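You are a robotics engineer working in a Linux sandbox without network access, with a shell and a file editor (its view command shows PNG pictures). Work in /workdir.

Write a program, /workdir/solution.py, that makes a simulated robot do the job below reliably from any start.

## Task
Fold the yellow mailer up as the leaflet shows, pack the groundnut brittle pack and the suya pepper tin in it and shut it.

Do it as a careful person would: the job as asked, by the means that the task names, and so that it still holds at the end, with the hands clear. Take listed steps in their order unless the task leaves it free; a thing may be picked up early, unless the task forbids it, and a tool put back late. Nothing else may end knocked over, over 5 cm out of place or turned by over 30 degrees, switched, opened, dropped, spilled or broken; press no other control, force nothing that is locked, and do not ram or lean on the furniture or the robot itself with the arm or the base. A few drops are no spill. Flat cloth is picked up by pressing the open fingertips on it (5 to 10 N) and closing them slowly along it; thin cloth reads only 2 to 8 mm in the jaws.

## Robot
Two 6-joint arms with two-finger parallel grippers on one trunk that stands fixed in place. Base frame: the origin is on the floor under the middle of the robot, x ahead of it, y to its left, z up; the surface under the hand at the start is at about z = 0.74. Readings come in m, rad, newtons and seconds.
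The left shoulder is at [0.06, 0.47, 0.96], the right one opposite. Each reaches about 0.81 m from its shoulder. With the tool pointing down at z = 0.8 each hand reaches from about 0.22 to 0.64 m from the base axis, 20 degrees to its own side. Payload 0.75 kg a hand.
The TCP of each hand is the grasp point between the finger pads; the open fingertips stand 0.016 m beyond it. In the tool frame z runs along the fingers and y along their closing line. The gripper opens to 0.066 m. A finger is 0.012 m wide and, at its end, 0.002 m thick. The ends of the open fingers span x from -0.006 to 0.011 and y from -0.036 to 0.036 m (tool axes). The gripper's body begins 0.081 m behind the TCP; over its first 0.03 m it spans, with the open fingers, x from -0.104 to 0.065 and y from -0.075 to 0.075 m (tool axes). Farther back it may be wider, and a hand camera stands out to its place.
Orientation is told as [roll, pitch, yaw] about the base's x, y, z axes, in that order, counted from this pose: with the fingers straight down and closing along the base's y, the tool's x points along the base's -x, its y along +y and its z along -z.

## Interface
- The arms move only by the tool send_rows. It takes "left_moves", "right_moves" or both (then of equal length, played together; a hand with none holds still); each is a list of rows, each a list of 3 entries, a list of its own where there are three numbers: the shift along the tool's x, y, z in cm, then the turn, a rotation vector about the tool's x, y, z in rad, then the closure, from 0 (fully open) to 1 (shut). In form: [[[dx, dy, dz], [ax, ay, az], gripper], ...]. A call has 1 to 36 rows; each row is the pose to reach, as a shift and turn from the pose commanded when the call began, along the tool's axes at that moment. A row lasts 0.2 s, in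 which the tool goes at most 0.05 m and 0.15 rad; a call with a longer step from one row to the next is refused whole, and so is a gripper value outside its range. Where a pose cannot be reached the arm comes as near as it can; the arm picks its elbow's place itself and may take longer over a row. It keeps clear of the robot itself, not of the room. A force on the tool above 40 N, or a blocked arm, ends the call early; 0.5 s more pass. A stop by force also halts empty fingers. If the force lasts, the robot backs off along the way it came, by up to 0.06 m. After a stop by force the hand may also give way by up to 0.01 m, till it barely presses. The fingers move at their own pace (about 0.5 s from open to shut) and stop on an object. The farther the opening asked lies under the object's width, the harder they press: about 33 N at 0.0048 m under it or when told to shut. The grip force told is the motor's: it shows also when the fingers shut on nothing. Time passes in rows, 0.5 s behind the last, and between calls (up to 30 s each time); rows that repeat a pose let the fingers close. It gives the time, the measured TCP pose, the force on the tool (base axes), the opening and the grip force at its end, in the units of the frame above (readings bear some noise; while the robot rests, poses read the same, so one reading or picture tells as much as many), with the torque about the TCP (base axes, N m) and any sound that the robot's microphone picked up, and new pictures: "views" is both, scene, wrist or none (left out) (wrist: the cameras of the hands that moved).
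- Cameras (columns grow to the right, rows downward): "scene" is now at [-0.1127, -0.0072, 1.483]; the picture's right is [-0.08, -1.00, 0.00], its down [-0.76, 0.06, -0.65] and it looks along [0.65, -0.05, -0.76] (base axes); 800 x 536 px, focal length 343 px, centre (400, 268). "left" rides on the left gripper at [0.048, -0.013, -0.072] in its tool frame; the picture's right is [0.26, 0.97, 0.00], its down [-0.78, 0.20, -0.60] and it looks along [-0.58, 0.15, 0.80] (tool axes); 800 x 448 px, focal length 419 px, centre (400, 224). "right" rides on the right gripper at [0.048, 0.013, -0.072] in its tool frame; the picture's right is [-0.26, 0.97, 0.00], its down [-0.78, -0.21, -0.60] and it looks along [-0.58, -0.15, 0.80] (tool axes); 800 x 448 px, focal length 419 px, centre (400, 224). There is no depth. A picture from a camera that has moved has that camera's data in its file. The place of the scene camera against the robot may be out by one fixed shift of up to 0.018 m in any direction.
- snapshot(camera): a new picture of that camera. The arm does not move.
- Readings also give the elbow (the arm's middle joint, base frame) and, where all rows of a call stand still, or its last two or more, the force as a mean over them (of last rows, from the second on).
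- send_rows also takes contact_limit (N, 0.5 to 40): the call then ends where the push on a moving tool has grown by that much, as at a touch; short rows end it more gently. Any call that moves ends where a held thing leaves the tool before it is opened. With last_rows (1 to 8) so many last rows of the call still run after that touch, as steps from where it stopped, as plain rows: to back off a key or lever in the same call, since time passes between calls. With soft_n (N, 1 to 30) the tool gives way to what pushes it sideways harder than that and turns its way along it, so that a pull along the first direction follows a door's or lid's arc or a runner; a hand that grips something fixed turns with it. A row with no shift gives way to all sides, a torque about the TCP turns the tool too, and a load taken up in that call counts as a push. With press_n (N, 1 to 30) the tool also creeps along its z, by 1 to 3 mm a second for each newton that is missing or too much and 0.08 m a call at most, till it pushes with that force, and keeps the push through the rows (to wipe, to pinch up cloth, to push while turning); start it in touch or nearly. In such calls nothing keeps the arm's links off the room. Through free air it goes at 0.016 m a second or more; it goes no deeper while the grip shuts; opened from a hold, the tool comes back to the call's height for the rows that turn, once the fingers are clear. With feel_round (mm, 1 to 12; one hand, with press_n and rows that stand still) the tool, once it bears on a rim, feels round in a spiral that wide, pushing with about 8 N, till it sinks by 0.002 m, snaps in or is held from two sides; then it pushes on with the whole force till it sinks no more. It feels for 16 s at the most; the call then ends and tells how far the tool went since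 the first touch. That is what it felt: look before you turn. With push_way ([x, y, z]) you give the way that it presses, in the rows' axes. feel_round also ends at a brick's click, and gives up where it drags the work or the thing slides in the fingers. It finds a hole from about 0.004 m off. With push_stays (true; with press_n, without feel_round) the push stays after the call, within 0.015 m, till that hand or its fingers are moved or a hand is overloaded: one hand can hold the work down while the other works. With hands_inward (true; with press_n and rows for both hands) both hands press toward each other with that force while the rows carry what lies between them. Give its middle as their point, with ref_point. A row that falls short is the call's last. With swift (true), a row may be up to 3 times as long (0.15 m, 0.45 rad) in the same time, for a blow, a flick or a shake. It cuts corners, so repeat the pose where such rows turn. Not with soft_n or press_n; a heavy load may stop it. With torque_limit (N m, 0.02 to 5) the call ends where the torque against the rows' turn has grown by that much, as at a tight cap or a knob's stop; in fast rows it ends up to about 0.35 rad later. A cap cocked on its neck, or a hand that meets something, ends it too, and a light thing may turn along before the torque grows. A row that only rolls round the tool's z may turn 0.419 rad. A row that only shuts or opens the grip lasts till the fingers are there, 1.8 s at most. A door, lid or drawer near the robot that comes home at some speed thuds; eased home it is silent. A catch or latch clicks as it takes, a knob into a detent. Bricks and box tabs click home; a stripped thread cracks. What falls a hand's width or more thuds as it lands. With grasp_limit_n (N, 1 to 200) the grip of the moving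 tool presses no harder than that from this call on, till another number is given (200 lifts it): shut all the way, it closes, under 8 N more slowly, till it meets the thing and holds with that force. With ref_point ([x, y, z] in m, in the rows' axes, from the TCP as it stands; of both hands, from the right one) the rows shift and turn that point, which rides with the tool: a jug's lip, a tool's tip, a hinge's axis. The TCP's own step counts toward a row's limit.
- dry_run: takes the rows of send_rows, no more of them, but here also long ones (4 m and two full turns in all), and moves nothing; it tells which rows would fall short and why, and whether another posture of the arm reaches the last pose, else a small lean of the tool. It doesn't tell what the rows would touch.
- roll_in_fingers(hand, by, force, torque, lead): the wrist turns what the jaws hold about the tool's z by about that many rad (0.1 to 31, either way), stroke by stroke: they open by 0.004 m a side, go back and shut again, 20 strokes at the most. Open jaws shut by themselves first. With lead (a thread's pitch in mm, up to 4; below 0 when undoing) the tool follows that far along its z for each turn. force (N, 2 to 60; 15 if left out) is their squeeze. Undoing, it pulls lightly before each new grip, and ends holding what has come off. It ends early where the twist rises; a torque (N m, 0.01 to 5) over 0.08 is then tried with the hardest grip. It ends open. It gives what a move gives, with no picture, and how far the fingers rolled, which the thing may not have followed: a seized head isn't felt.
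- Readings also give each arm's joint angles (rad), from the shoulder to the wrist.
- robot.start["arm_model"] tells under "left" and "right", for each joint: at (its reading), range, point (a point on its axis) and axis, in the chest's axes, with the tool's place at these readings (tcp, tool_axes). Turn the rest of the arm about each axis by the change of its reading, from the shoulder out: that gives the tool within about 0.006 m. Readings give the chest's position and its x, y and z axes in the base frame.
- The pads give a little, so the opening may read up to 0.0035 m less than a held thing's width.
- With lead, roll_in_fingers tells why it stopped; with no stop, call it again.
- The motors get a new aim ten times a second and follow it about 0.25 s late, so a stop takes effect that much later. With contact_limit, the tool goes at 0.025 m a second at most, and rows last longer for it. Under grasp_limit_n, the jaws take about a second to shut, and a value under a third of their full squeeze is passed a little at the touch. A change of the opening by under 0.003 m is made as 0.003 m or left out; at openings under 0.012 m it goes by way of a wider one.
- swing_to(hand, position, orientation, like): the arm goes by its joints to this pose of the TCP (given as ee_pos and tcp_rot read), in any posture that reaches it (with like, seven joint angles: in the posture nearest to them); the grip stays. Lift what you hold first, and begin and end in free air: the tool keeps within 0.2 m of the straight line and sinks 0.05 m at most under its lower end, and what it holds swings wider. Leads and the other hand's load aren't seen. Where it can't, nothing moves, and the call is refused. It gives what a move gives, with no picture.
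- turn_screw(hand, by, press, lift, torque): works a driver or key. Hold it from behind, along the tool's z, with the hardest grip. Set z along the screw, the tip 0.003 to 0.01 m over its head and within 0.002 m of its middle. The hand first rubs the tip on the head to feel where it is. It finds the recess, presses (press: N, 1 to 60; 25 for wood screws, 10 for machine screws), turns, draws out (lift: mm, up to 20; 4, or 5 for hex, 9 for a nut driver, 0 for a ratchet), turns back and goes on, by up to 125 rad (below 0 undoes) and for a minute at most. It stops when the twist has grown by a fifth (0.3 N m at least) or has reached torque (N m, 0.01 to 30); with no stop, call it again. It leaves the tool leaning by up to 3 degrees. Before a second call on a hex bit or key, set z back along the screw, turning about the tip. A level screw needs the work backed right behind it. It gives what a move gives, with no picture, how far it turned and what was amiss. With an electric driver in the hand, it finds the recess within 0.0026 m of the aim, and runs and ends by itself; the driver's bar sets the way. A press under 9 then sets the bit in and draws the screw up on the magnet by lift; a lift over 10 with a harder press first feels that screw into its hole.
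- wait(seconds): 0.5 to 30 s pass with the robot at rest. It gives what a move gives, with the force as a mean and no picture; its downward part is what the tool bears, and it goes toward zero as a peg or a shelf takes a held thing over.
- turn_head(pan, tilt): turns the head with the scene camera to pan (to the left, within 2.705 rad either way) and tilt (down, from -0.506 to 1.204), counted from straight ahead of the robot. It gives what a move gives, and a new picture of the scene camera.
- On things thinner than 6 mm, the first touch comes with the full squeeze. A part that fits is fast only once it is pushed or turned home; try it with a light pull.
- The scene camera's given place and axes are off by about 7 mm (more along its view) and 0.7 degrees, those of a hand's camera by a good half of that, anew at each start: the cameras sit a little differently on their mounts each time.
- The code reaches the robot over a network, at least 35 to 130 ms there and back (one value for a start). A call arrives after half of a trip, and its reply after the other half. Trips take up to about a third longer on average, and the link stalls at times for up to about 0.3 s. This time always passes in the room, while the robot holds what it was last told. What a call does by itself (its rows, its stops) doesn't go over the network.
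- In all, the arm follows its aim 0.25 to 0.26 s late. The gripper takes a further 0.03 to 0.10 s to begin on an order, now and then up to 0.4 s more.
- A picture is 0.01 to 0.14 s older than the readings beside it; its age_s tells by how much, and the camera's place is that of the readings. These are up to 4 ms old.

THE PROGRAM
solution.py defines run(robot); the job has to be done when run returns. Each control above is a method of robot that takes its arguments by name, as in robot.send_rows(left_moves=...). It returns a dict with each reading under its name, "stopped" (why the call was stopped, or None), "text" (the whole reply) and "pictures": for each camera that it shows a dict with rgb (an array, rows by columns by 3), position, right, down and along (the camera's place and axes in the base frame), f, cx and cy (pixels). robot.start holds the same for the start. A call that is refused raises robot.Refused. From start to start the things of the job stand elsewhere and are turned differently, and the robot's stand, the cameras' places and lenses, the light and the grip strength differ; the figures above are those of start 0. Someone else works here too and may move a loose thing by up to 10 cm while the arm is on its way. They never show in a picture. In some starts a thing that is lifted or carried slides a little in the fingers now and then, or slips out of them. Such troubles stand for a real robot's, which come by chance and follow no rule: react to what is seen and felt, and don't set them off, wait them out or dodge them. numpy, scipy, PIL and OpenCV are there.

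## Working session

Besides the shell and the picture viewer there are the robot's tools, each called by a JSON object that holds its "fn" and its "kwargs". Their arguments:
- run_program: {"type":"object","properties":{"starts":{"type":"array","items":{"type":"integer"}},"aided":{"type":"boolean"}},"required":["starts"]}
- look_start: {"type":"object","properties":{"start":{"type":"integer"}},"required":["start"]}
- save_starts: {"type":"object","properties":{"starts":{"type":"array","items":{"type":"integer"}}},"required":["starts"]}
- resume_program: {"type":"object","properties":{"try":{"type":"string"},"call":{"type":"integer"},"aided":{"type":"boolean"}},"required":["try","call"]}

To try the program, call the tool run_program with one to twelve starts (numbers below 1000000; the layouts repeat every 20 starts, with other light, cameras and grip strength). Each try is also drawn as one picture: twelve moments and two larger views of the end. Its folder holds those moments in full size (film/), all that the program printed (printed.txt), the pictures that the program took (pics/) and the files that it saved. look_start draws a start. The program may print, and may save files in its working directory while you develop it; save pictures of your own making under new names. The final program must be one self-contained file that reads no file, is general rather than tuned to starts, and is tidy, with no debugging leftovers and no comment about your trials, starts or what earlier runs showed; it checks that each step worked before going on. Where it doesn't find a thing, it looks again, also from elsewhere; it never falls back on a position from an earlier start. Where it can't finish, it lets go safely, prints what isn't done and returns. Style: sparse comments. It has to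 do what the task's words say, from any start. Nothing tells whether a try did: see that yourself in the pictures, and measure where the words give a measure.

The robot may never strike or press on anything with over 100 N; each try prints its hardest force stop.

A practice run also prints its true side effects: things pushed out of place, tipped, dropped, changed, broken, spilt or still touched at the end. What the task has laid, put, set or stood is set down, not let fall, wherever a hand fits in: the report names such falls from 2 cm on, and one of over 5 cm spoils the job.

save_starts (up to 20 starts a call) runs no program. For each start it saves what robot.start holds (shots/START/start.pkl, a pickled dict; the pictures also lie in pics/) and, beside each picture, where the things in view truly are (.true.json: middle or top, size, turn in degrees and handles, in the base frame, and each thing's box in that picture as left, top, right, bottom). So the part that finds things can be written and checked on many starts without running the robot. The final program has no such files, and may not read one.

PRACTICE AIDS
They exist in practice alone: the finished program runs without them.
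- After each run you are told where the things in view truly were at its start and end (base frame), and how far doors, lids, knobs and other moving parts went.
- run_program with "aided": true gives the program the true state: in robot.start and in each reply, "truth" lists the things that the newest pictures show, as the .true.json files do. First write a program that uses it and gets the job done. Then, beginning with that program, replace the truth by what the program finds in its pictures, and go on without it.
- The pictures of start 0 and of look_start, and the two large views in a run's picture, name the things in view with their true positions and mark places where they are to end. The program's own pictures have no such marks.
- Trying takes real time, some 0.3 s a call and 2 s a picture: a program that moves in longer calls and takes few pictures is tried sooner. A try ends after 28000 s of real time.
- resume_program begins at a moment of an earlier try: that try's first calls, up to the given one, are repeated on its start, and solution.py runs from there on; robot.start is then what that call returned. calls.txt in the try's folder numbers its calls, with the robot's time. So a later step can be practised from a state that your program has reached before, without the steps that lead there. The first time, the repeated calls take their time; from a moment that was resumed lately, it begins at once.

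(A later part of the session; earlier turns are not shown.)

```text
truly, parts that move: yellow mailer left outer wall turns from 90 (shut) to 0 (open) degrees: -0 at the start, -0 to 90.4 on the way, 89.6 at the end; yellow mailer left wall top turns from 90 (shut) to 0 (open) degrees: 0 at the start, 0 to 98.6 on the way, 81.9 at the end; yellow mailer left back ear turns from 90 (shut) to 0 (open) degrees: 0 at the start, 0 to 167.4 on the way, 89.5 at the end; yellow mailer left inner wall turns from 90 (shut) to 0 (open) degrees: 0 at the start, 0 to 107.6 on the way, 97.4 at the end; yellow mailer left front ear turns from 90 (shut) to 0 (open) degrees: -0 at the start, -27.8 to 170 on the way, 89.5 at the end; yellow mailer back wall turns from 90 (shut) to 0 (open) degrees: -0 at the start, -0 to 92.3 on the way, 90.8 at the end; yellow mailer left lid wing turns from 90 (shut) to 0 (open) degrees: 0 at the start, -4.1 to 91.6 on the way, 89.1 at the end; yellow mailer right front ear turns from 90 (shut) to 0 (open) degrees: -0 at the start, -27.8 to 170.1 on the way, 89.5 at the end
The mailer is folded, packed and shut.

start 413: the program ran to its end; ended at 673 s after 246 calls; force stops 0; side effects: none; picture: runs/101_start413/film.png
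truly, at the start (base frame, m): yellow mailer middle [0.322, -0.103, 0.741], turned -76.0 degrees; groundnut brittle pack middle [0.568, -0.33, 0.749], turned -158.0 degrees; yellow mailer inside top [0.326, -0.102, 0.743], turned -76.0 degrees; suya pepper tin middle [0.473, 0.302, 0.749], turned 154.0 degrees; yellow mailer left inner wall middle [0.274, 0.093, 0.741], turned to 0.0 degrees (shut 90.0, open 0.0); yellow mailer left wall top middle [0.282, 0.059, 0.741], turned to 0.0 degrees (shut 90.0, open 0.0); yellow mailer left back ear middle [0.381, 0.036, 0.741], turned to 0.0 degrees (shut 90.0, open 0.0); yellow mailer left outer wall middle [0.291, 0.024, 0.741], turned to -0.0 degrees (shut 90.0, open 0.0); yellow mailer right inner wall middle [0.37, -0.299, 0.741], turned to 0.0 degrees (shut 90.0, open 0.0); yellow mailer right wall top middle [0.362, -0.265, 0.741], turned to 0.0 degrees (shut 90.0, open 0.0); yellow mailer left lid wing middle [0.472, 0.048, 0.741], turned to 0.0 degrees (shut 90.0, open 0.0); yellow mailer right back ear middle [0.439, -0.199, 0.741], turned to 0.0 degrees (shut 90.0, open 0.0); yellow mailer right outer wall middle [0.353, -0.23, 0.741], turned to -0.0 degrees (shut 90.0, open 0.0); yellow mailer left front ear middle [0.206, -0.007, 0.741], turned to -0.0 degrees (shut 90.0, open 0.0); yellow mailer right lid wing middle [0.525, -0.167, 0.741], turned to 0.0 degrees (shut 90.0, open 0.0); yellow mailer back wall middle [0.411, -0.081, 0.741], turned to -0.0 degrees (shut 90.0, open 0.0)
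truly, at the end (base frame, m): yellow mailer left wall top middle [0.38, 0.096, 0.807], turned to 82.9 degrees (shut 90.0, open 0.0); yellow mailer right wall top middle [0.383, -0.095, 0.807], turned to 80.6 degrees (shut 90.0, open 0.0); yellow mailer left outer wall middle [0.38, 0.099, 0.774], turned to 89.6 degrees (shut 90.0, open 0.0); yellow mailer left lid wing middle [0.381, 0.088, 0.78], turned to 89.1 degrees (shut 90.0, open 0.0); yellow mailer right outer wall middle [0.383, -0.098, 0.774], turned to 89.6 degrees (shut 90.0, open 0.0); yellow mailer left inner wall middle [0.38, 0.092, 0.775], turned to 96.4 degrees (shut 90.0, open 0.0); yellow mailer right lid wing middle [0.384, -0.087, 0.78], turned to 89.1 degrees (shut 90.0, open 0.0); yellow mailer right inner wall middle [0.383, -0.091, 0.776], turned to 98.7 degrees (shut 90.0, open 0.0); yellow mailer lid middle [0.382, 0.001, 0.804], turned to 91.1 degrees (shut 90.0, open 0.0); yellow mailer front wall middle [0.322, 0.0, 0.774], turned to 89.2 degrees (shut 90.0, open 0.0); yellow mailer tuck flap middle [0.325, 0.0, 0.773], turned to 88.5 degrees (shut 90.0, open 0.0); yellow mailer back wall middle [0.44, 0.002, 0.774], turned to 91.2 degrees (shut 90.0, open 0.0); leaflet middle [0.749, 0.297, 0.873], turned -80.0 degrees
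truly, parts that move: yellow mailer left inner wall turns from 90 (shut) to 0 (open) degrees: 0 at the start, 0 to 103.9 on the way, 96.4 at the end; yellow mailer left wall top turns from 90 (shut) to 0 (open) degrees: 0 at the start, -0.1 to 98.3 on the way, 82.9 at the end; yellow mailer left back ear turns from 90 (shut) to 0 (open) degrees: 0 at the start, 0 to 168.9 on the way, 89.5 at the end; yellow mailer left outer wall turns from 90 (shut) to 0 (open) degrees: -0 at the start, -0 to 90.4 on the way, 89.6 at the end; yellow mailer right inner wall turns from 90 (shut) to 0 (open) degrees: 0 at the start, 0 to 108.2 on the way, 98.7 at the end; yellow mailer right wall top turns from 90 (shut) to 0 (open) degrees: 0 at the start, -0.1 to 98.4 on the way, 80.6 at the end; yellow mailer left lid wing turns from 90 (shut) to 0 (open) degrees: 0 at the start, -3.6 to 90.8 on the way, 89.1 at the end; yellow mailer right back ear turns from 90 (shut) to 0 (open) degrees: 0 at the start, 0 to 169.8 on the way, 89.5 at the end
The mailer is folded, packed and shut.

start 414: the program ran to its end; ended at 726 s after 266 calls; force stops 0; side effects: none; picture: runs/101_start414/film.png
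truly, at the start (base frame, m): yellow mailer middle [0.362, -0.155, 0.741], turned -100.0 degrees; groundnut brittle pack middle [0.516, -0.397, 0.749], turned 80.0 degrees; yellow mailer inside top [0.366, -0.156, 0.743], turned -100.0 degrees; suya pepper tin middle [0.353, 0.177, 0.749], turned 125.0 degrees; yellow mailer left front ear middle [0.294, -0.02, 0.741], turned to -0.0 degrees (shut 90.0, open 0.0); yellow mailer left outer wall middle [0.385, -0.026, 0.741], turned to -0.0 degrees (shut 90.0, open 0.0); yellow mailer left wall top middle [0.391, 0.009, 0.741], turned to 0.0 degrees (shut 90.0, open 0.0); yellow mailer left inner wall middle [0.397, 0.044, 0.741], turned to 0.0 degrees (shut 90.0, open 0.0); yellow mailer front wall middle [0.272, -0.14, 0.741], turned to 0.0 degrees (shut 90.0, open 0.0); yellow mailer left back ear middle [0.472, -0.051, 0.741], turned to 0.0 degrees (shut 90.0, open 0.0); yellow mailer right back ear middle [0.43, -0.29, 0.741], turned to 0.0 degrees (shut 90.0, open 0.0); yellow mailer back wall middle [0.453, -0.171, 0.741], turned to -0.0 degrees (shut 90.0, open 0.0); yellow mailer right wall top middle [0.334, -0.32, 0.741], turned to 0.0 degrees (shut 90.0, open 0.0); yellow mailer right outer wall middle [0.34, -0.284, 0.741], turned to -0.0 degrees (shut 90.0, open 0.0); yellow mailer right inner wall middle [0.327, -0.354, 0.741], turned to 0.0 degrees (shut 90.0, open 0.0); yellow mailer right lid wing middle [0.522, -0.296, 0.741], turned to 0.0 degrees (shut 90.0, open 0.0)
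truly, at the end (base frame, m): yellow mailer left wall top middle [0.368, 0.091, 0.807], turned to 83.3 degrees (shut 90.0, open 0.0); yellow mailer right wall top middle [0.369, -0.099, 0.807], turned to 81.1 degrees (shut 90.0, open 0.0); yellow mailer left outer wall middle [0.368, 0.094, 0.774], turned to 89.6 degrees (shut 90.0, open 0.0); yellow mailer right outer wall middle [0.369, -0.103, 0.774], turned to 89.6 degrees (shut 90.0, open 0.0); yellow mailer left lid wing middle [0.369, 0.083, 0.78], turned to 89.1 degrees (shut 90.0, open 0.0); yellow mailer right lid wing middle [0.37, -0.092, 0.78], turned to 89.1 degrees (shut 90.0, open 0.0); yellow mailer left inner wall middle [0.368, 0.087, 0.775], turned to 96.0 degrees (shut 90.0, open 0.0); yellow mailer right inner wall middle [0.369, -0.096, 0.776], turned to 98.2 degrees (shut 90.0, open 0.0); yellow mailer lid middle [0.369, -0.004, 0.804], turned to 91.5 degrees (shut 90.0, open 0.0); yellow mailer front wall middle [0.309, -0.004, 0.774], turned to 89.4 degrees (shut 90.0, open 0.0); yellow mailer tuck flap middle [0.312, -0.004, 0.773], turned to 88.1 degrees (shut 90.0, open 0.0); yellow mailer back wall middle [0.427, -0.004, 0.774], turned to 90.8 degrees (shut 90.0, open 0.0); leaflet middle [0.674, 0.31, 0.873], turned -94.0 degrees
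truly, parts that move: yellow mailer left front ear turns from 90 (shut) to 0 (open) degrees: -0 at the start, -32 to 169.6 on the way, 89.5 at the end; yellow mailer left outer wall turns from 90 (shut) to 0 (open) degrees: -0 at the start, -0 to 90.4 on the way, 89.6 at the end; yellow mailer left wall top turns from 90 (shut) to 0 (open) degrees: 0 at the start, -0.1 to 98.6 on the way, 83.3 at the end; yellow mailer left inner wall turns from 90 (shut) to 0 (open) degrees: 0 at the start, 0 to 109.6 on the way, 96 at the end; yellow mailer front wall turns from 90 (shut) to 0 (open) degrees: 0 at the start, 0 to 149.3 on the way, 89.4 at the end; yellow mailer left back ear turns from 90 (shut) to 0 (open) degrees: 0 at the start, 0 to 169.5 on the way, 89.5 at the end; yellow mailer right back ear turns from 90 (shut) to 0 (open) degrees: 0 at the start, 0 to 169.2 on the way, 89.5 at the end; yellow mailer back wall turns from 90 (shut) to 0 (open) degrees: -0 at the start, -0 to 92.3 on the way, 90.8 at the end
The mailer is folded, packed and shut.

start 415: the program ran to its end; ended at 707 s after 237 calls; force stops 0; side effects: none; picture: runs/101_start415/film.png
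truly, at the start (base frame, m): yellow mailer middle [0.342, -0.041, 0.741], turned -114.0 degrees; groundnut brittle pack middle [0.462, -0.335, 0.749], turned -27.0 degrees; yellow mailer inside top [0.346, -0.043, 0.743], turned -114.0 degrees; suya pepper tin middle [0.566, 0.099, 0.749], turned -145.0 degrees; yellow mailer left front ear middle [0.31, 0.107, 0.741], turned to -0.0 degrees (shut 90.0, open 0.0); yellow mailer left outer wall middle [0.396, 0.078, 0.741], turned to -0.0 degrees (shut 90.0, open 0.0); yellow mailer left wall top middle [0.411, 0.111, 0.741], turned to 0.0 degrees (shut 90.0, open 0.0); yellow mailer left inner wall middle [0.426, 0.143, 0.741], turned to 0.0 degrees (shut 90.0, open 0.0); yellow mailer front wall middle [0.259, -0.004, 0.741], turned to 0.0 degrees (shut 90.0, open 0.0); yellow mailer left back ear middle [0.475, 0.032, 0.741], turned to 0.0 degrees (shut 90.0, open 0.0); yellow mailer back wall middle [0.426, -0.079, 0.741], turned to -0.0 degrees (shut 90.0, open 0.0); yellow mailer right back ear middle [0.375, -0.189, 0.741], turned to 0.0 degrees (shut 90.0, open 0.0); yellow mailer right inner wall middle [0.259, -0.225, 0.741], turned to 0.0 degrees (shut 90.0, open 0.0); yellow mailer right wall top middle [0.274, -0.193, 0.741], turned to 0.0 degrees (shut 90.0, open 0.0); yellow mailer right outer wall middle [0.289, -0.16, 0.741], turned to -0.0 degrees (shut 90.0, open 0.0); yellow mailer left lid wing middle [0.554, -0.015, 0.741], turned to 0.0 degrees (shut 90.0, open 0.0)
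truly, at the end (base frame, m): yellow mailer right wall top middle [0.375, -0.093, 0.807], turned to 82.5 degrees (shut 90.0, open 0.0); yellow mailer left wall top middle [0.371, 0.098, 0.807], turned to 80.3 degrees (shut 90.0, open 0.0); yellow mailer right outer wall middle [0.376, -0.096, 0.774], turned to 89.6 degrees (shut 90.0, open 0.0); yellow mailer left outer wall middle [0.371, 0.101, 0.774], turned to 89.7 degrees (shut 90.0, open 0.0); yellow mailer right lid wing middle [0.376, -0.085, 0.78], turned to 89.1 degrees (shut 90.0, open 0.0); yellow mailer right inner wall middle [0.375, -0.089, 0.775], turned to 96.8 degrees (shut 90.0, open 0.0); yellow mailer left lid wing middle [0.372, 0.09, 0.78], turned to 89.1 degrees (shut 90.0, open 0.0); yellow mailer left inner wall middle [0.372, 0.094, 0.776], turned to 99.0 degrees (shut 90.0, open 0.0); yellow mailer lid middle [0.374, 0.002, 0.804], turned to 91.2 degrees (shut 90.0, open 0.0); yellow mailer front wall middle [0.314, 0.001, 0.774], turned to 89.3 degrees (shut 90.0, open 0.0); yellow mailer tuck flap middle [0.317, 0.001, 0.773], turned to 88.4 degrees (shut 90.0, open 0.0); yellow mailer back wall middle [0.432, 0.004, 0.774], turned to 91.1 degrees (shut 90.0, open 0.0)
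truly, parts that move: yellow mailer left front ear turns from 90 (shut) to 0 (open) degrees: -0 at the start, -47.3 to 170 on the way, 89.5 at the end; yellow mailer left outer wall turns from 90 (shut) to 0 (open) degrees: -0 at the start, -0.1 to 90.4 on the way, 89.7 at the end; yellow mailer left wall top turns from 90 (shut) to 0 (open) degrees: 0 at the start, -0.1 to 98.5 on the way, 80.3 at the end; yellow mailer left inner wall turns from 90 (shut) to 0 (open) degrees: 0 at the start, 0 to 107.6 on the way, 99 at the end; yellow mailer front wall turns from 90 (shut) to 0 (open) degrees: 0 at the start, 0 to 153.1 on the way, 89.3 at the end; yellow mailer left back ear turns from 90 (shut) to 0 (open) degrees: 0 at the start, 0 to 171.1 on the way, 89.5 at the end; yellow mailer back wall turns from 90 (shut) to 0 (open) degrees: -0 at the start, -0 to 92.3 on the way, 91.1 at the end; yellow mailer right back ear turns from 90 (shut) to 0 (open) degrees: 0 at the start, 0 to 171.2 on the way, 89.5 at the end
The mailer is folded, packed and shut.

start 416: the program ran to its end; ended at 722 s after 250 calls; force stops 0; side effects: none; picture: runs/101_start416/film.png
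truly, at the start (base frame, m): yellow mailer middle [0.309, 0.01, 0.741], turned -66.0 degrees; groundnut brittle pack middle [0.477, -0.31, 0.749], turned 0.0 degrees; yellow mailer inside top [0.312, 0.012, 0.743], turned -66.0 degrees; suya pepper tin middle [0.512, 0.336, 0.749], turned 81.0 degrees; yellow mailer right outer wall middle [0.362, -0.11, 0.741], turned to -0.0 degrees (shut 90.0, open 0.0); yellow mailer right wall top middle [0.377, -0.142, 0.741], turned to 0.0 degrees (shut 90.0, open 0.0); yellow mailer right front ear middle [0.276, -0.138, 0.741], turned to -0.0 degrees (shut 90.0, open 0.0); yellow mailer right inner wall middle [0.391, -0.174, 0.741], turned to 0.0 degrees (shut 90.0, open 0.0); yellow mailer right back ear middle [0.441, -0.064, 0.741], turned to 0.0 degrees (shut 90.0, open 0.0); yellow mailer front wall middle [0.225, -0.028, 0.741], turned to 0.0 degrees (shut 90.0, open 0.0); yellow mailer back wall middle [0.392, 0.047, 0.741], turned to -0.0 degrees (shut 90.0, open 0.0); yellow mailer left back ear middle [0.341, 0.157, 0.741], turned to 0.0 degrees (shut 90.0, open 0.0); yellow mailer left outer wall middle [0.255, 0.129, 0.741], turned to -0.0 degrees (shut 90.0, open 0.0); yellow mailer left wall top middle [0.24, 0.162, 0.741], turned to 0.0 degrees (shut 90.0, open 0.0); yellow mailer left lid wing middle [0.429, 0.186, 0.741], turned to 0.0 degrees (shut 90.0, open 0.0); yellow mailer right lid wing middle [0.52, -0.017, 0.741], turned to 0.0 degrees (shut 90.0, open 0.0)
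truly, at the end (base frame, m): yellow mailer left wall top middle [0.373, 0.094, 0.807], turned to 81.1 degrees (shut 90.0, open 0.0); yellow mailer right wall top middle [0.374, -0.096, 0.807], turned to 82.6 degrees (shut 90.0, open 0.0); yellow mailer left outer wall middle [0.373, 0.097, 0.774], turned to 89.6 degrees (shut 90.0, open 0.0); yellow mailer left lid wing middle [0.374, 0.086, 0.78], turned to 89.1 degrees (shut 90.0, open 0.0); yellow mailer right outer wall middle [0.374, -0.1, 0.774], turned to 89.6 degrees (shut 90.0, open 0.0); yellow mailer left inner wall middle [0.373, 0.09, 0.776], turned to 98.2 degrees (shut 90.0, open 0.0); yellow mailer right lid wing middle [0.375, -0.089, 0.78], turned to 89.1 degrees (shut 90.0, open 0.0); yellow mailer right inner wall middle [0.374, -0.093, 0.775], turned to 96.7 degrees (shut 90.0, open 0.0); yellow mailer lid middle [0.374, -0.001, 0.804], turned to 91.5 degrees (shut 90.0, open 0.0); yellow mailer front wall middle [0.314, -0.001, 0.774], turned to 89.4 degrees (shut 90.0, open 0.0); yellow mailer tuck flap middle [0.317, -0.001, 0.773], turned to 88.1 degrees (shut 90.0, open 0.0); yellow mailer back wall middle [0.432, -0.001, 0.774], turned to 90.8 degrees (shut 90.0, open 0.0); leaflet middle [0.736, 0.336, 0.873], turned -92.0 degrees
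truly, parts that move: yellow mailer right outer wall turns from 90 (shut) to 0 (open) degrees: -0 at the start, -0 to 90.4 on the way, 89.6 at the end; yellow mailer right wall top turns from 90 (shut) to 0 (open) degrees: 0 at the start, 0 to 98.3 on the way, 82.6 at the end; yellow mailer right front ear turns from 90 (shut) to 0 (open) degrees: -0 at the start, -46.1 to 169.9 on the way, 89.5 at the end; yellow mailer right inner wall turns from 90 (shut) to 0 (open) degrees: 0 at the start, 0 to 104.9 on the way, 96.7 at the end; yellow mailer right back ear turns from 90 (shut) to 0 (open) degrees: 0 at the start, 0 to 168.1 on the way, 89.5 at the end; yellow mailer front wall turns from 90 (shut) to 0 (open) degrees: 0 at the start, 0 to 152.8 on the way, 89.4 at the end; yellow mailer back wall turns from 90 (shut) to 0 (open) degrees: -0 at the start, -0.1 to 92.3 on the way, 90.8 at the end; yellow mailer left back ear turns from 90 (shut) to 0 (open) degrees: 0 at the start, 0 to 170.4 on the way, 89.5 at the end
The mailer is folded, packed and shut.

start 417: the program ran to its end; ended at 693 s after 249 calls; force stops 0; side effects: none; picture: runs/101_start417/film.png
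truly, at the start (base frame, m): yellow mailer middle [0.357, -0.089, 0.741], turned -101.0 degrees; groundnut brittle pack middle [0.55, -0.298, 0.749], turned -146.0 degrees; yellow mailer inside top [0.361, -0.09, 0.743], turned -101.0 degrees; suya pepper tin middle [0.383, 0.213, 0.749], turned -62.0 degrees; yellow mailer right back ear middle [0.422, -0.226, 0.741], turned to 0.0 degrees (shut 90.0, open 0.0); yellow mailer right wall top middle [0.325, -0.253, 0.741], turned to 0.0 degrees (shut 90.0, open 0.0); yellow mailer right inner wall middle [0.318, -0.287, 0.741], turned to 0.0 degrees (shut 90.0, open 0.0); yellow mailer right outer wall middle [0.332, -0.218, 0.741], turned to -0.0 degrees (shut 90.0, open 0.0); yellow mailer left wall top middle [0.39, 0.075, 0.741], turned to 0.0 degrees (shut 90.0, open 0.0); yellow mailer left outer wall middle [0.383, 0.039, 0.741], turned to -0.0 degrees (shut 90.0, open 0.0); yellow mailer left front ear middle [0.292, 0.047, 0.741], turned to -0.0 degrees (shut 90.0, open 0.0); yellow mailer left inner wall middle [0.397, 0.109, 0.741], turned to 0.0 degrees (shut 90.0, open 0.0); yellow mailer right lid wing middle [0.514, -0.233, 0.741], turned to 0.0 degrees (shut 90.0, open 0.0); yellow mailer left back ear middle [0.469, 0.012, 0.741], turned to 0.0 degrees (shut 90.0, open 0.0); yellow mailer right front ear middle [0.245, -0.191, 0.741], turned to -0.0 degrees (shut 90.0, open 0.0); yellow mailer back wall middle [0.447, -0.107, 0.741], turned to -0.0 degrees (shut 90.0, open 0.0)
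truly, at the end (base frame, m): yellow mailer left wall top middle [0.359, 0.095, 0.807], turned to 80.4 degrees (shut 90.0, open 0.0); yellow mailer right wall top middle [0.371, -0.095, 0.807], turned to 82.3 degrees (shut 90.0, open 0.0); yellow mailer left outer wall middle [0.358, 0.099, 0.774], turned to 89.7 degrees (shut 90.0, open 0.0); yellow mailer left lid wing middle [0.36, 0.088, 0.78], turned to 89.1 degrees (shut 90.0, open 0.0); yellow mailer left inner wall middle [0.359, 0.092, 0.776], turned to 98.9 degrees (shut 90.0, open 0.0); yellow mailer right outer wall middle [0.371, -0.098, 0.774], turned to 89.6 degrees (shut 90.0, open 0.0); yellow mailer right lid wing middle [0.371, -0.087, 0.78], turned to 89.1 degrees (shut 90.0, open 0.0); yellow mailer right inner wall middle [0.37, -0.091, 0.775], turned to 97.0 degrees (shut 90.0, open 0.0); yellow mailer lid middle [0.365, 0.0, 0.804], turned to 91.5 degrees (shut 90.0, open 0.0); yellow mailer front wall middle [0.305, -0.003, 0.774], turned to 89.4 degrees (shut 90.0, open 0.0); yellow mailer tuck flap middle [0.308, -0.003, 0.773], turned to 88.1 degrees (shut 90.0, open 0.0); yellow mailer back wall middle [0.423, 0.004, 0.774], turned to 90.8 degrees (shut 90.0, open 0.0)
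truly, parts that move: yellow mailer right back ear turns from 90 (shut) to 0 (open) degrees: 0 at the start, 0 to 169.3 on the way, 89.5 at the end; yellow mailer right wall top turns from 90 (shut) to 0 (open) degrees: 0 at the start, -0.1 to 98.3 on the way, 82.3 at the end; yellow mailer right inner wall turns from 90 (shut) to 0 (open) degrees: 0 at the start, 0 to 106 on the way, 97 at the end; yellow mailer right outer wall turns from 90 (shut) to 0 (open) degrees: -0 at the start, -0 to 90.4 on the way, 89.6 at the end; yellow mailer left wall top turns from 90 (shut) to 0 (open) degrees: 0 at the start, -0.1 to 98.4 on the way, 80.4 at the end; yellow mailer left outer wall turns from 90 (shut) to 0 (open) degrees: -0 at the start, -0 to 90.4 on the way, 89.7 at the end; yellow mailer left front ear turns from 90 (shut) to 0 (open) degrees: -0 at the start, -24.2 to 170.6 on the way, 89.5 at the end; yellow mailer left inner wall turns from 90 (shut) to 0 (open) degrees: 0 at the start, 0 to 109.5 on the way, 98.9 at the end
The mailer is folded, packed and shut.

start 418: the program ran to its end; ended at 672 s after 239 calls; force stops 0; side effects: none; picture: runs/101_start418/film.png
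truly, at the start (base frame, m): yellow mailer middle [0.35, -0.036, 0.741], turned -120.0 degrees; groundnut brittle pack middle [0.513, -0.316, 0.749], turned -85.0 degrees; yellow mailer inside top [0.353, -0.038, 0.743], turned -120.0 degrees; suya pepper tin middle [0.486, 0.234, 0.749], turned -63.0 degrees; yellow mailer left front ear middle [0.331, 0.114, 0.741], turned to -0.0 degrees (shut 90.0, open 0.0); yellow mailer left outer wall middle [0.414, 0.078, 0.741], turned to -0.0 degrees (shut 90.0, open 0.0); yellow mailer left wall top middle [0.432, 0.109, 0.741], turned to 0.0 degrees (shut 90.0, open 0.0); yellow mailer front wall middle [0.27, 0.009, 0.741], turned to 0.0 degrees (shut 90.0, open 0.0); yellow mailer left inner wall middle [0.449, 0.14, 0.741], turned to 0.0 degrees (shut 90.0, open 0.0); yellow mailer right outer wall middle [0.285, -0.15, 0.741], turned to -0.0 degrees (shut 90.0, open 0.0); yellow mailer right back ear middle [0.368, -0.186, 0.741], turned to 0.0 degrees (shut 90.0, open 0.0); yellow mailer right wall top middle [0.267, -0.181, 0.741], turned to 0.0 degrees (shut 90.0, open 0.0); yellow mailer left back ear middle [0.488, 0.025, 0.741], turned to 0.0 degrees (shut 90.0, open 0.0); yellow mailer right inner wall middle [0.25, -0.212, 0.741], turned to 0.0 degrees (shut 90.0, open 0.0); yellow mailer back wall middle [0.43, -0.081, 0.741], turned to -0.0 degrees (shut 90.0, open 0.0); yellow mailer right front ear middle [0.212, -0.097, 0.741], turned to -0.0 degrees (shut 90.0, open 0.0)
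truly, at the end (base frame, m): yellow mailer left wall top middle [0.37, 0.093, 0.807], turned to 83.2 degrees (shut 90.0, open 0.0); yellow mailer right wall top middle [0.374, -0.097, 0.807], turned to 81.0 degrees (shut 90.0, open 0.0); yellow mailer left outer wall middle [0.369, 0.096, 0.774], turned to 89.6 degrees (shut 90.0, open 0.0); yellow mailer right outer wall middle [0.374, -0.101, 0.774], turned to 89.6 degrees (shut 90.0, open 0.0); yellow mailer left lid wing middle [0.37, 0.085, 0.78], turned to 89.1 degrees (shut 90.0, open 0.0); yellow mailer left inner wall middle [0.37, 0.089, 0.775], turned to 96.1 degrees (shut 90.0, open 0.0); yellow mailer right lid wing middle [0.374, -0.09, 0.78], turned to 89.1 degrees (shut 90.0, open 0.0); yellow mailer right inner wall middle [0.374, -0.094, 0.776], turned to 98.3 degrees (shut 90.0, open 0.0); yellow mailer lid middle [0.372, -0.002, 0.804], turned to 91.2 degrees (shut 90.0, open 0.0); yellow mailer front wall middle [0.312, -0.004, 0.774], turned to 89.2 degrees (shut 90.0, open 0.0); yellow mailer tuck flap middle [0.315, -0.003, 0.773], turned to 88.5 degrees (shut 90.0, open 0.0); yellow mailer back wall middle [0.43, -0.001, 0.774], turned to 91.2 degrees (shut 90.0, open 0.0)
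truly, parts that move: yellow mailer left front ear turns from 90 (shut) to 0 (open) degrees: -0 at the start, -19.1 to 169.9 on the way, 89.5 at the end; yellow mailer left outer wall turns from 90 (shut) to 0 (open) degrees: -0 at the start, -0 to 90.4 on the way, 89.6 at the end; yellow mailer left wall top turns from 90 (shut) to 0 (open) degrees: 0 at the start, -0.1 to 99.1 on the way, 83.2 at the end; yellow mailer front wall turns from 90 (shut) to 0 (open) degrees: 0 at the start, 0 to 144.7 on the way, 89.2 at the end; yellow mailer left inner wall turns from 90 (shut) to 0 (open) degrees: 0 at the start, 0 to 110 on the way, 96.1 at the end; yellow mailer right outer wall turns from 90 (shut) to 0 (open) degrees: -0 at the start, -0 to 90.4 on the way, 89.6 at the end; yellow mailer right back ear turns from 90 (shut) to 0 (open) degrees: 0 at the start, 0 to 165.6 on the way, 89.5 at the end; yellow mailer right wall top turns from 90 (shut) to 0 (open) degrees: 0 at the start, -0.1 to 98.6 on the way, 81 at the end
The mailer is folded, packed and shut.

start 419: the program ran to its end; ended at 728 s after 269 calls; force stops 0; side effects: none; picture: runs/101_start419/film.png
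truly, at the start (base frame, m): yellow mailer middle [0.349, -0.115, 0.741], turned -93.0 degrees; groundnut brittle pack middle [0.602, -0.315, 0.749], turned 176.0 degrees; yellow mailer inside top [0.353, -0.115, 0.743], turned -93.0 degrees; suya pepper tin middle [0.492, 0.174, 0.749], turned -12.0 degrees; yellow mailer right back ear middle [0.434, -0.24, 0.741], turned to 0.0 degrees (shut 90.0, open 0.0); yellow mailer right outer wall middle [0.343, -0.246, 0.741], turned to -0.0 degrees (shut 90.0, open 0.0); yellow mailer right wall top middle [0.342, -0.282, 0.741], turned to 0.0 degrees (shut 90.0, open 0.0); yellow mailer right lid wing middle [0.526, -0.234, 0.741], turned to 0.0 degrees (shut 90.0, open 0.0); yellow mailer right inner wall middle [0.34, -0.317, 0.741], turned to 0.0 degrees (shut 90.0, open 0.0); yellow mailer back wall middle [0.441, -0.119, 0.741], turned to -0.0 degrees (shut 90.0, open 0.0); yellow mailer lid middle [0.531, -0.123, 0.741], turned to -0.0 degrees (shut 90.0, open 0.0); yellow mailer right front ear middle [0.254, -0.232, 0.741], turned to -0.0 degrees (shut 90.0, open 0.0); yellow mailer front wall middle [0.258, -0.111, 0.741], turned to 0.0 degrees (shut 90.0, open 0.0); yellow mailer tuck flap middle [0.617, -0.127, 0.741], turned to -0.0 degrees (shut 90.0, open 0.0); yellow mailer left back ear middle [0.445, 0.002, 0.741], turned to 0.0 degrees (shut 90.0, open 0.0); yellow mailer left lid wing middle [0.536, -0.012, 0.741], turned to 0.0 degrees (shut 90.0, open 0.0)
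truly, at the end (base frame, m): yellow mailer left wall top middle [0.368, 0.097, 0.807], turned to 83.9 degrees (shut 90.0, open 0.0); yellow mailer right wall top middle [0.375, -0.093, 0.807], turned to 80.3 degrees (shut 90.0, open 0.0); yellow mailer left outer wall middle [0.368, 0.101, 0.774], turned to 89.6 degrees (shut 90.0, open 0.0); yellow mailer left lid wing middle [0.369, 0.089, 0.78], turned to 89.1 degrees (shut 90.0, open 0.0); yellow mailer left inner wall middle [0.368, 0.093, 0.775], turned to 95.5 degrees (shut 90.0, open 0.0); yellow mailer right outer wall middle [0.375, -0.096, 0.774], turned to 89.7 degrees (shut 90.0, open 0.0); yellow mailer right lid wing middle [0.375, -0.085, 0.78], turned to 89.1 degrees (shut 90.0, open 0.0); yellow mailer right inner wall middle [0.375, -0.089, 0.776], turned to 99.0 degrees (shut 90.0, open 0.0); yellow mailer lid middle [0.372, 0.002, 0.804], turned to 91.1 degrees (shut 90.0, open 0.0); yellow mailer front wall middle [0.312, 0.0, 0.774], turned to 89.2 degrees (shut 90.0, open 0.0); yellow mailer tuck flap middle [0.315, 0.0, 0.773], turned to 88.5 degrees (shut 90.0, open 0.0); yellow mailer back wall middle [0.43, 0.004, 0.774], turned to 91.2 degrees (shut 90.0, open 0.0); leaflet middle [0.776, 0.239, 0.873], turned -81.0 degrees
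truly, parts that move: yellow mailer right back ear turns from 90 (shut) to 0 (open) degrees: 0 at the start, 0 to 166.8 on the way, 89.5 at the end; yellow mailer right outer wall turns from 90 (shut) to 0 (open) degrees: -0 at the start, -0 to 90.4 on the way, 89.7 at the end; yellow mailer right wall top turns from 90 (shut) to 0 (open) degrees: 0 at the start, -0.1 to 98.4 on the way, 80.3 at the end; yellow mailer right lid wing turns from 90 (shut) to 0 (open) degrees: 0 at the start, -0.2 to 91.5 on the way, 89.1 at the end; yellow mailer right inner wall turns from 90 (shut) to 0 (open) degrees: 0 at the start, -0.1 to 109.1 on the way, 99 at the end; yellow mailer back wall turns from 90 (shut) to 0 (open) degrees: -0 at the start, -0 to 92.3 on the way, 91.2 at the end; yellow mailer lid turns from 90 (shut) to 0 (open) degrees: -0 at the start, -34.1 to 91.1 on the way, 91.1 at the end; yellow mailer right front ear turns from 90 (shut) to 0 (open) degrees: -0 at the start, -21.7 to 170.8 on the way, 89.5 at the end
The mailer is folded, packed and shut.
```

View /workdir/runs/101_start410/film.png

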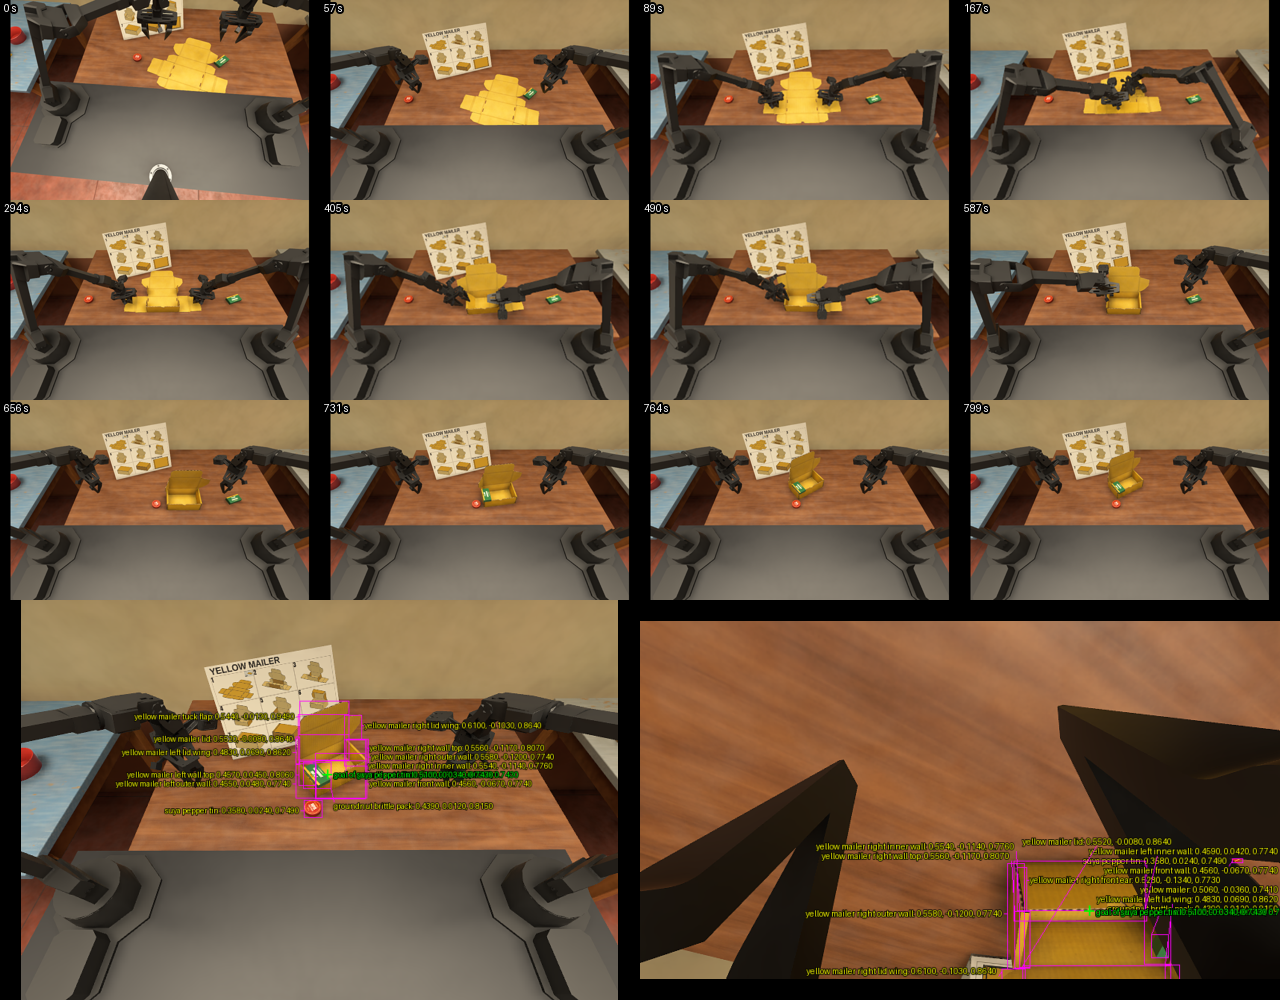

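```bash
cd /workdir && ls runs/101_start410/pics/*.png | xargs -n1 basename | tr '\n' ' ' | fold -w 200; echo; sed -n '175,330p' runs/101_start410/calls.txt | awk '{printf "%s:%s:%s ", $1,$2,substr($4,1,4)}' | fold -w 200
```

```text
000_left.png 000_right.png 000_scene.png 003_scene.png 004_left.png 004_right.png 005_left.png 005_right.png 006_left.png 006_right.png 008_left.png 008_right.png 009_left.png 009_right.png 011_left.p
ng 011_right.png 012_left.png 012_right.png 015_scene.png 016_scene.png 017_scene.png 018_scene.png 020_left.png 030_scene.png 032_scene.png 034_right.png 044_scene.png 046_scene.png 047_scene.png 052
_scene.png 053_scene.png 058_scene.png 059_left.png 059_scene.png 066_right.png 066_scene.png 078_scene.png 079_right.png 079_scene.png 089_scene.png 090_left.png 090_scene.png 110_scene.png 111_right
.png 111_scene.png 130_scene.png 131_scene.png 135_scene.png 136_left.png 136_scene.png 147_scene.png 159_scene.png 165_left.png 165_scene.png 200_scene.png 217_scene.png 218_left.png 218_scene.png 22
7_right.png 227_scene.png 243_scene.png 244_left.png 244_scene.png 250_scene.png 251_scene.png 253_left.png 260_scene.png 261_left.png 261_right.png 261_scene.png 263_left.png 273_scene.png 278_scene.
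png 280_scene.png 282_right.png 291_scene.png 296_scene.png 298_right.png 305_scene.png 307_right.png 314_scene.png 316_right.png 323_scene.png 325_right.png 333_scene.png 335_right.png 342_scene.png 
344_right.png 351_scene.png 
175:459.2:send 176:462.5:send 177:464.3:send 178:466.7:send 179:468.3:send 180:469.9:send 181:490.5:wait 182:495.3:send 183:497.1:send 184:498.5:send 185:501.1:send 186:502.9:send 187:504.7:send 188:5
06.2:send 189:508.0:send 190:512.1:send 191:514.6:send 192:516.1:send 193:517.7:send 194:519.1:send 195:522.2:send 196:524.4:send 197:526.2:send 198:528.2:send 199:532.0:send 200:534.6:send 201:536.4:
send 202:539.6:send 203:541.4:send 204:542.8:send 205:544.5:send 206:565.0:wait 207:569.9:send 208:571.7:send 209:573.1:send 210:575.1:send 211:576.9:send 212:578.9:send 213:580.4:send 214:582.2:send 
215:584.2:send 216:586.7:send 217:588.2:send 218:589.8:send 219:591.2:send 220:593.0:send 221:594.2:send 222:596.3:send 223:596.4:snap 224:599.1:send 225:600.5:send 226:602.1:send 227:603.2:send 228:6
04.0:swin 229:605.6:send 230:607.6:send 231:609.5:swin 232:610.4:send 233:611.8:send 234:614.5:send 235:615.9:send 236:618.0:send 237:621.0:send 238:628.1:send 239:629.4:send 240:631.0:send 241:632.0:
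send 242:633.3:swin 243:635.4:send 244:637.4:swin 245:638.2:send 246:645.7:send 247:647.3:send 248:650.1:send 249:651.8:send 250:655.8:send 251:656.6:send 252:656.7:snap 253:659.2:send 254:660.6:send 
255:662.6:send 256:666.1:send 257:673.4:send 258:675.0:send 259:676.0:send 260:676.8:swin 261:679.5:send 262:681.6:swin 263:682.7:send 264:689.9:send 265:691.6:send 266:693.6:send 267:695.2:send 268:6
99.3:send 269:703.7:send 270:705.1:send 271:706.8:send 272:707.8:send 273:708.6:swin 274:710.2:send 275:712.2:send 276:714.4:swin 277:715.2:send 278:719.2:send 279:720.7:send 280:722.3:send 281:723.3:
send 282:724.1:swin 283:725.7:send 284:727.8:send 285:729.9:swin 286:730.7:send 287:734.9:send 288:736.3:send 289:738.0:send 290:739.0:send 291:739.8:swin 292:741.4:send 293:743.5:send 294:745.7:swin 
295:746.5:send 296:749.8:send 297:751.3:send 298:754.0:send 299:755.6:send 300:756.6:send 301:757.4:swin 302:759.0:send 303:760.9:send 304:763.7:swin 305:764.5:send 306:766.7:send 307:768.2:send 308:7
69.8:send 309:770.8:send 310:771.6:swin 311:773.3:send 312:775.5:send 313:776.9:swin 314:777.8:send 315:780.3:send 316:781.8:send 317:783.5:send 318:784.5:send 319:785.3:swin 320:786.9:send 321:789.1:
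send 322:790.5:swin 323:791.3:send 324:793.0:send 325:794.0:send 326:794.9:swin 327:796.5:send 328:797.5:send 329:798.3:swin 330:799.1:send 
```

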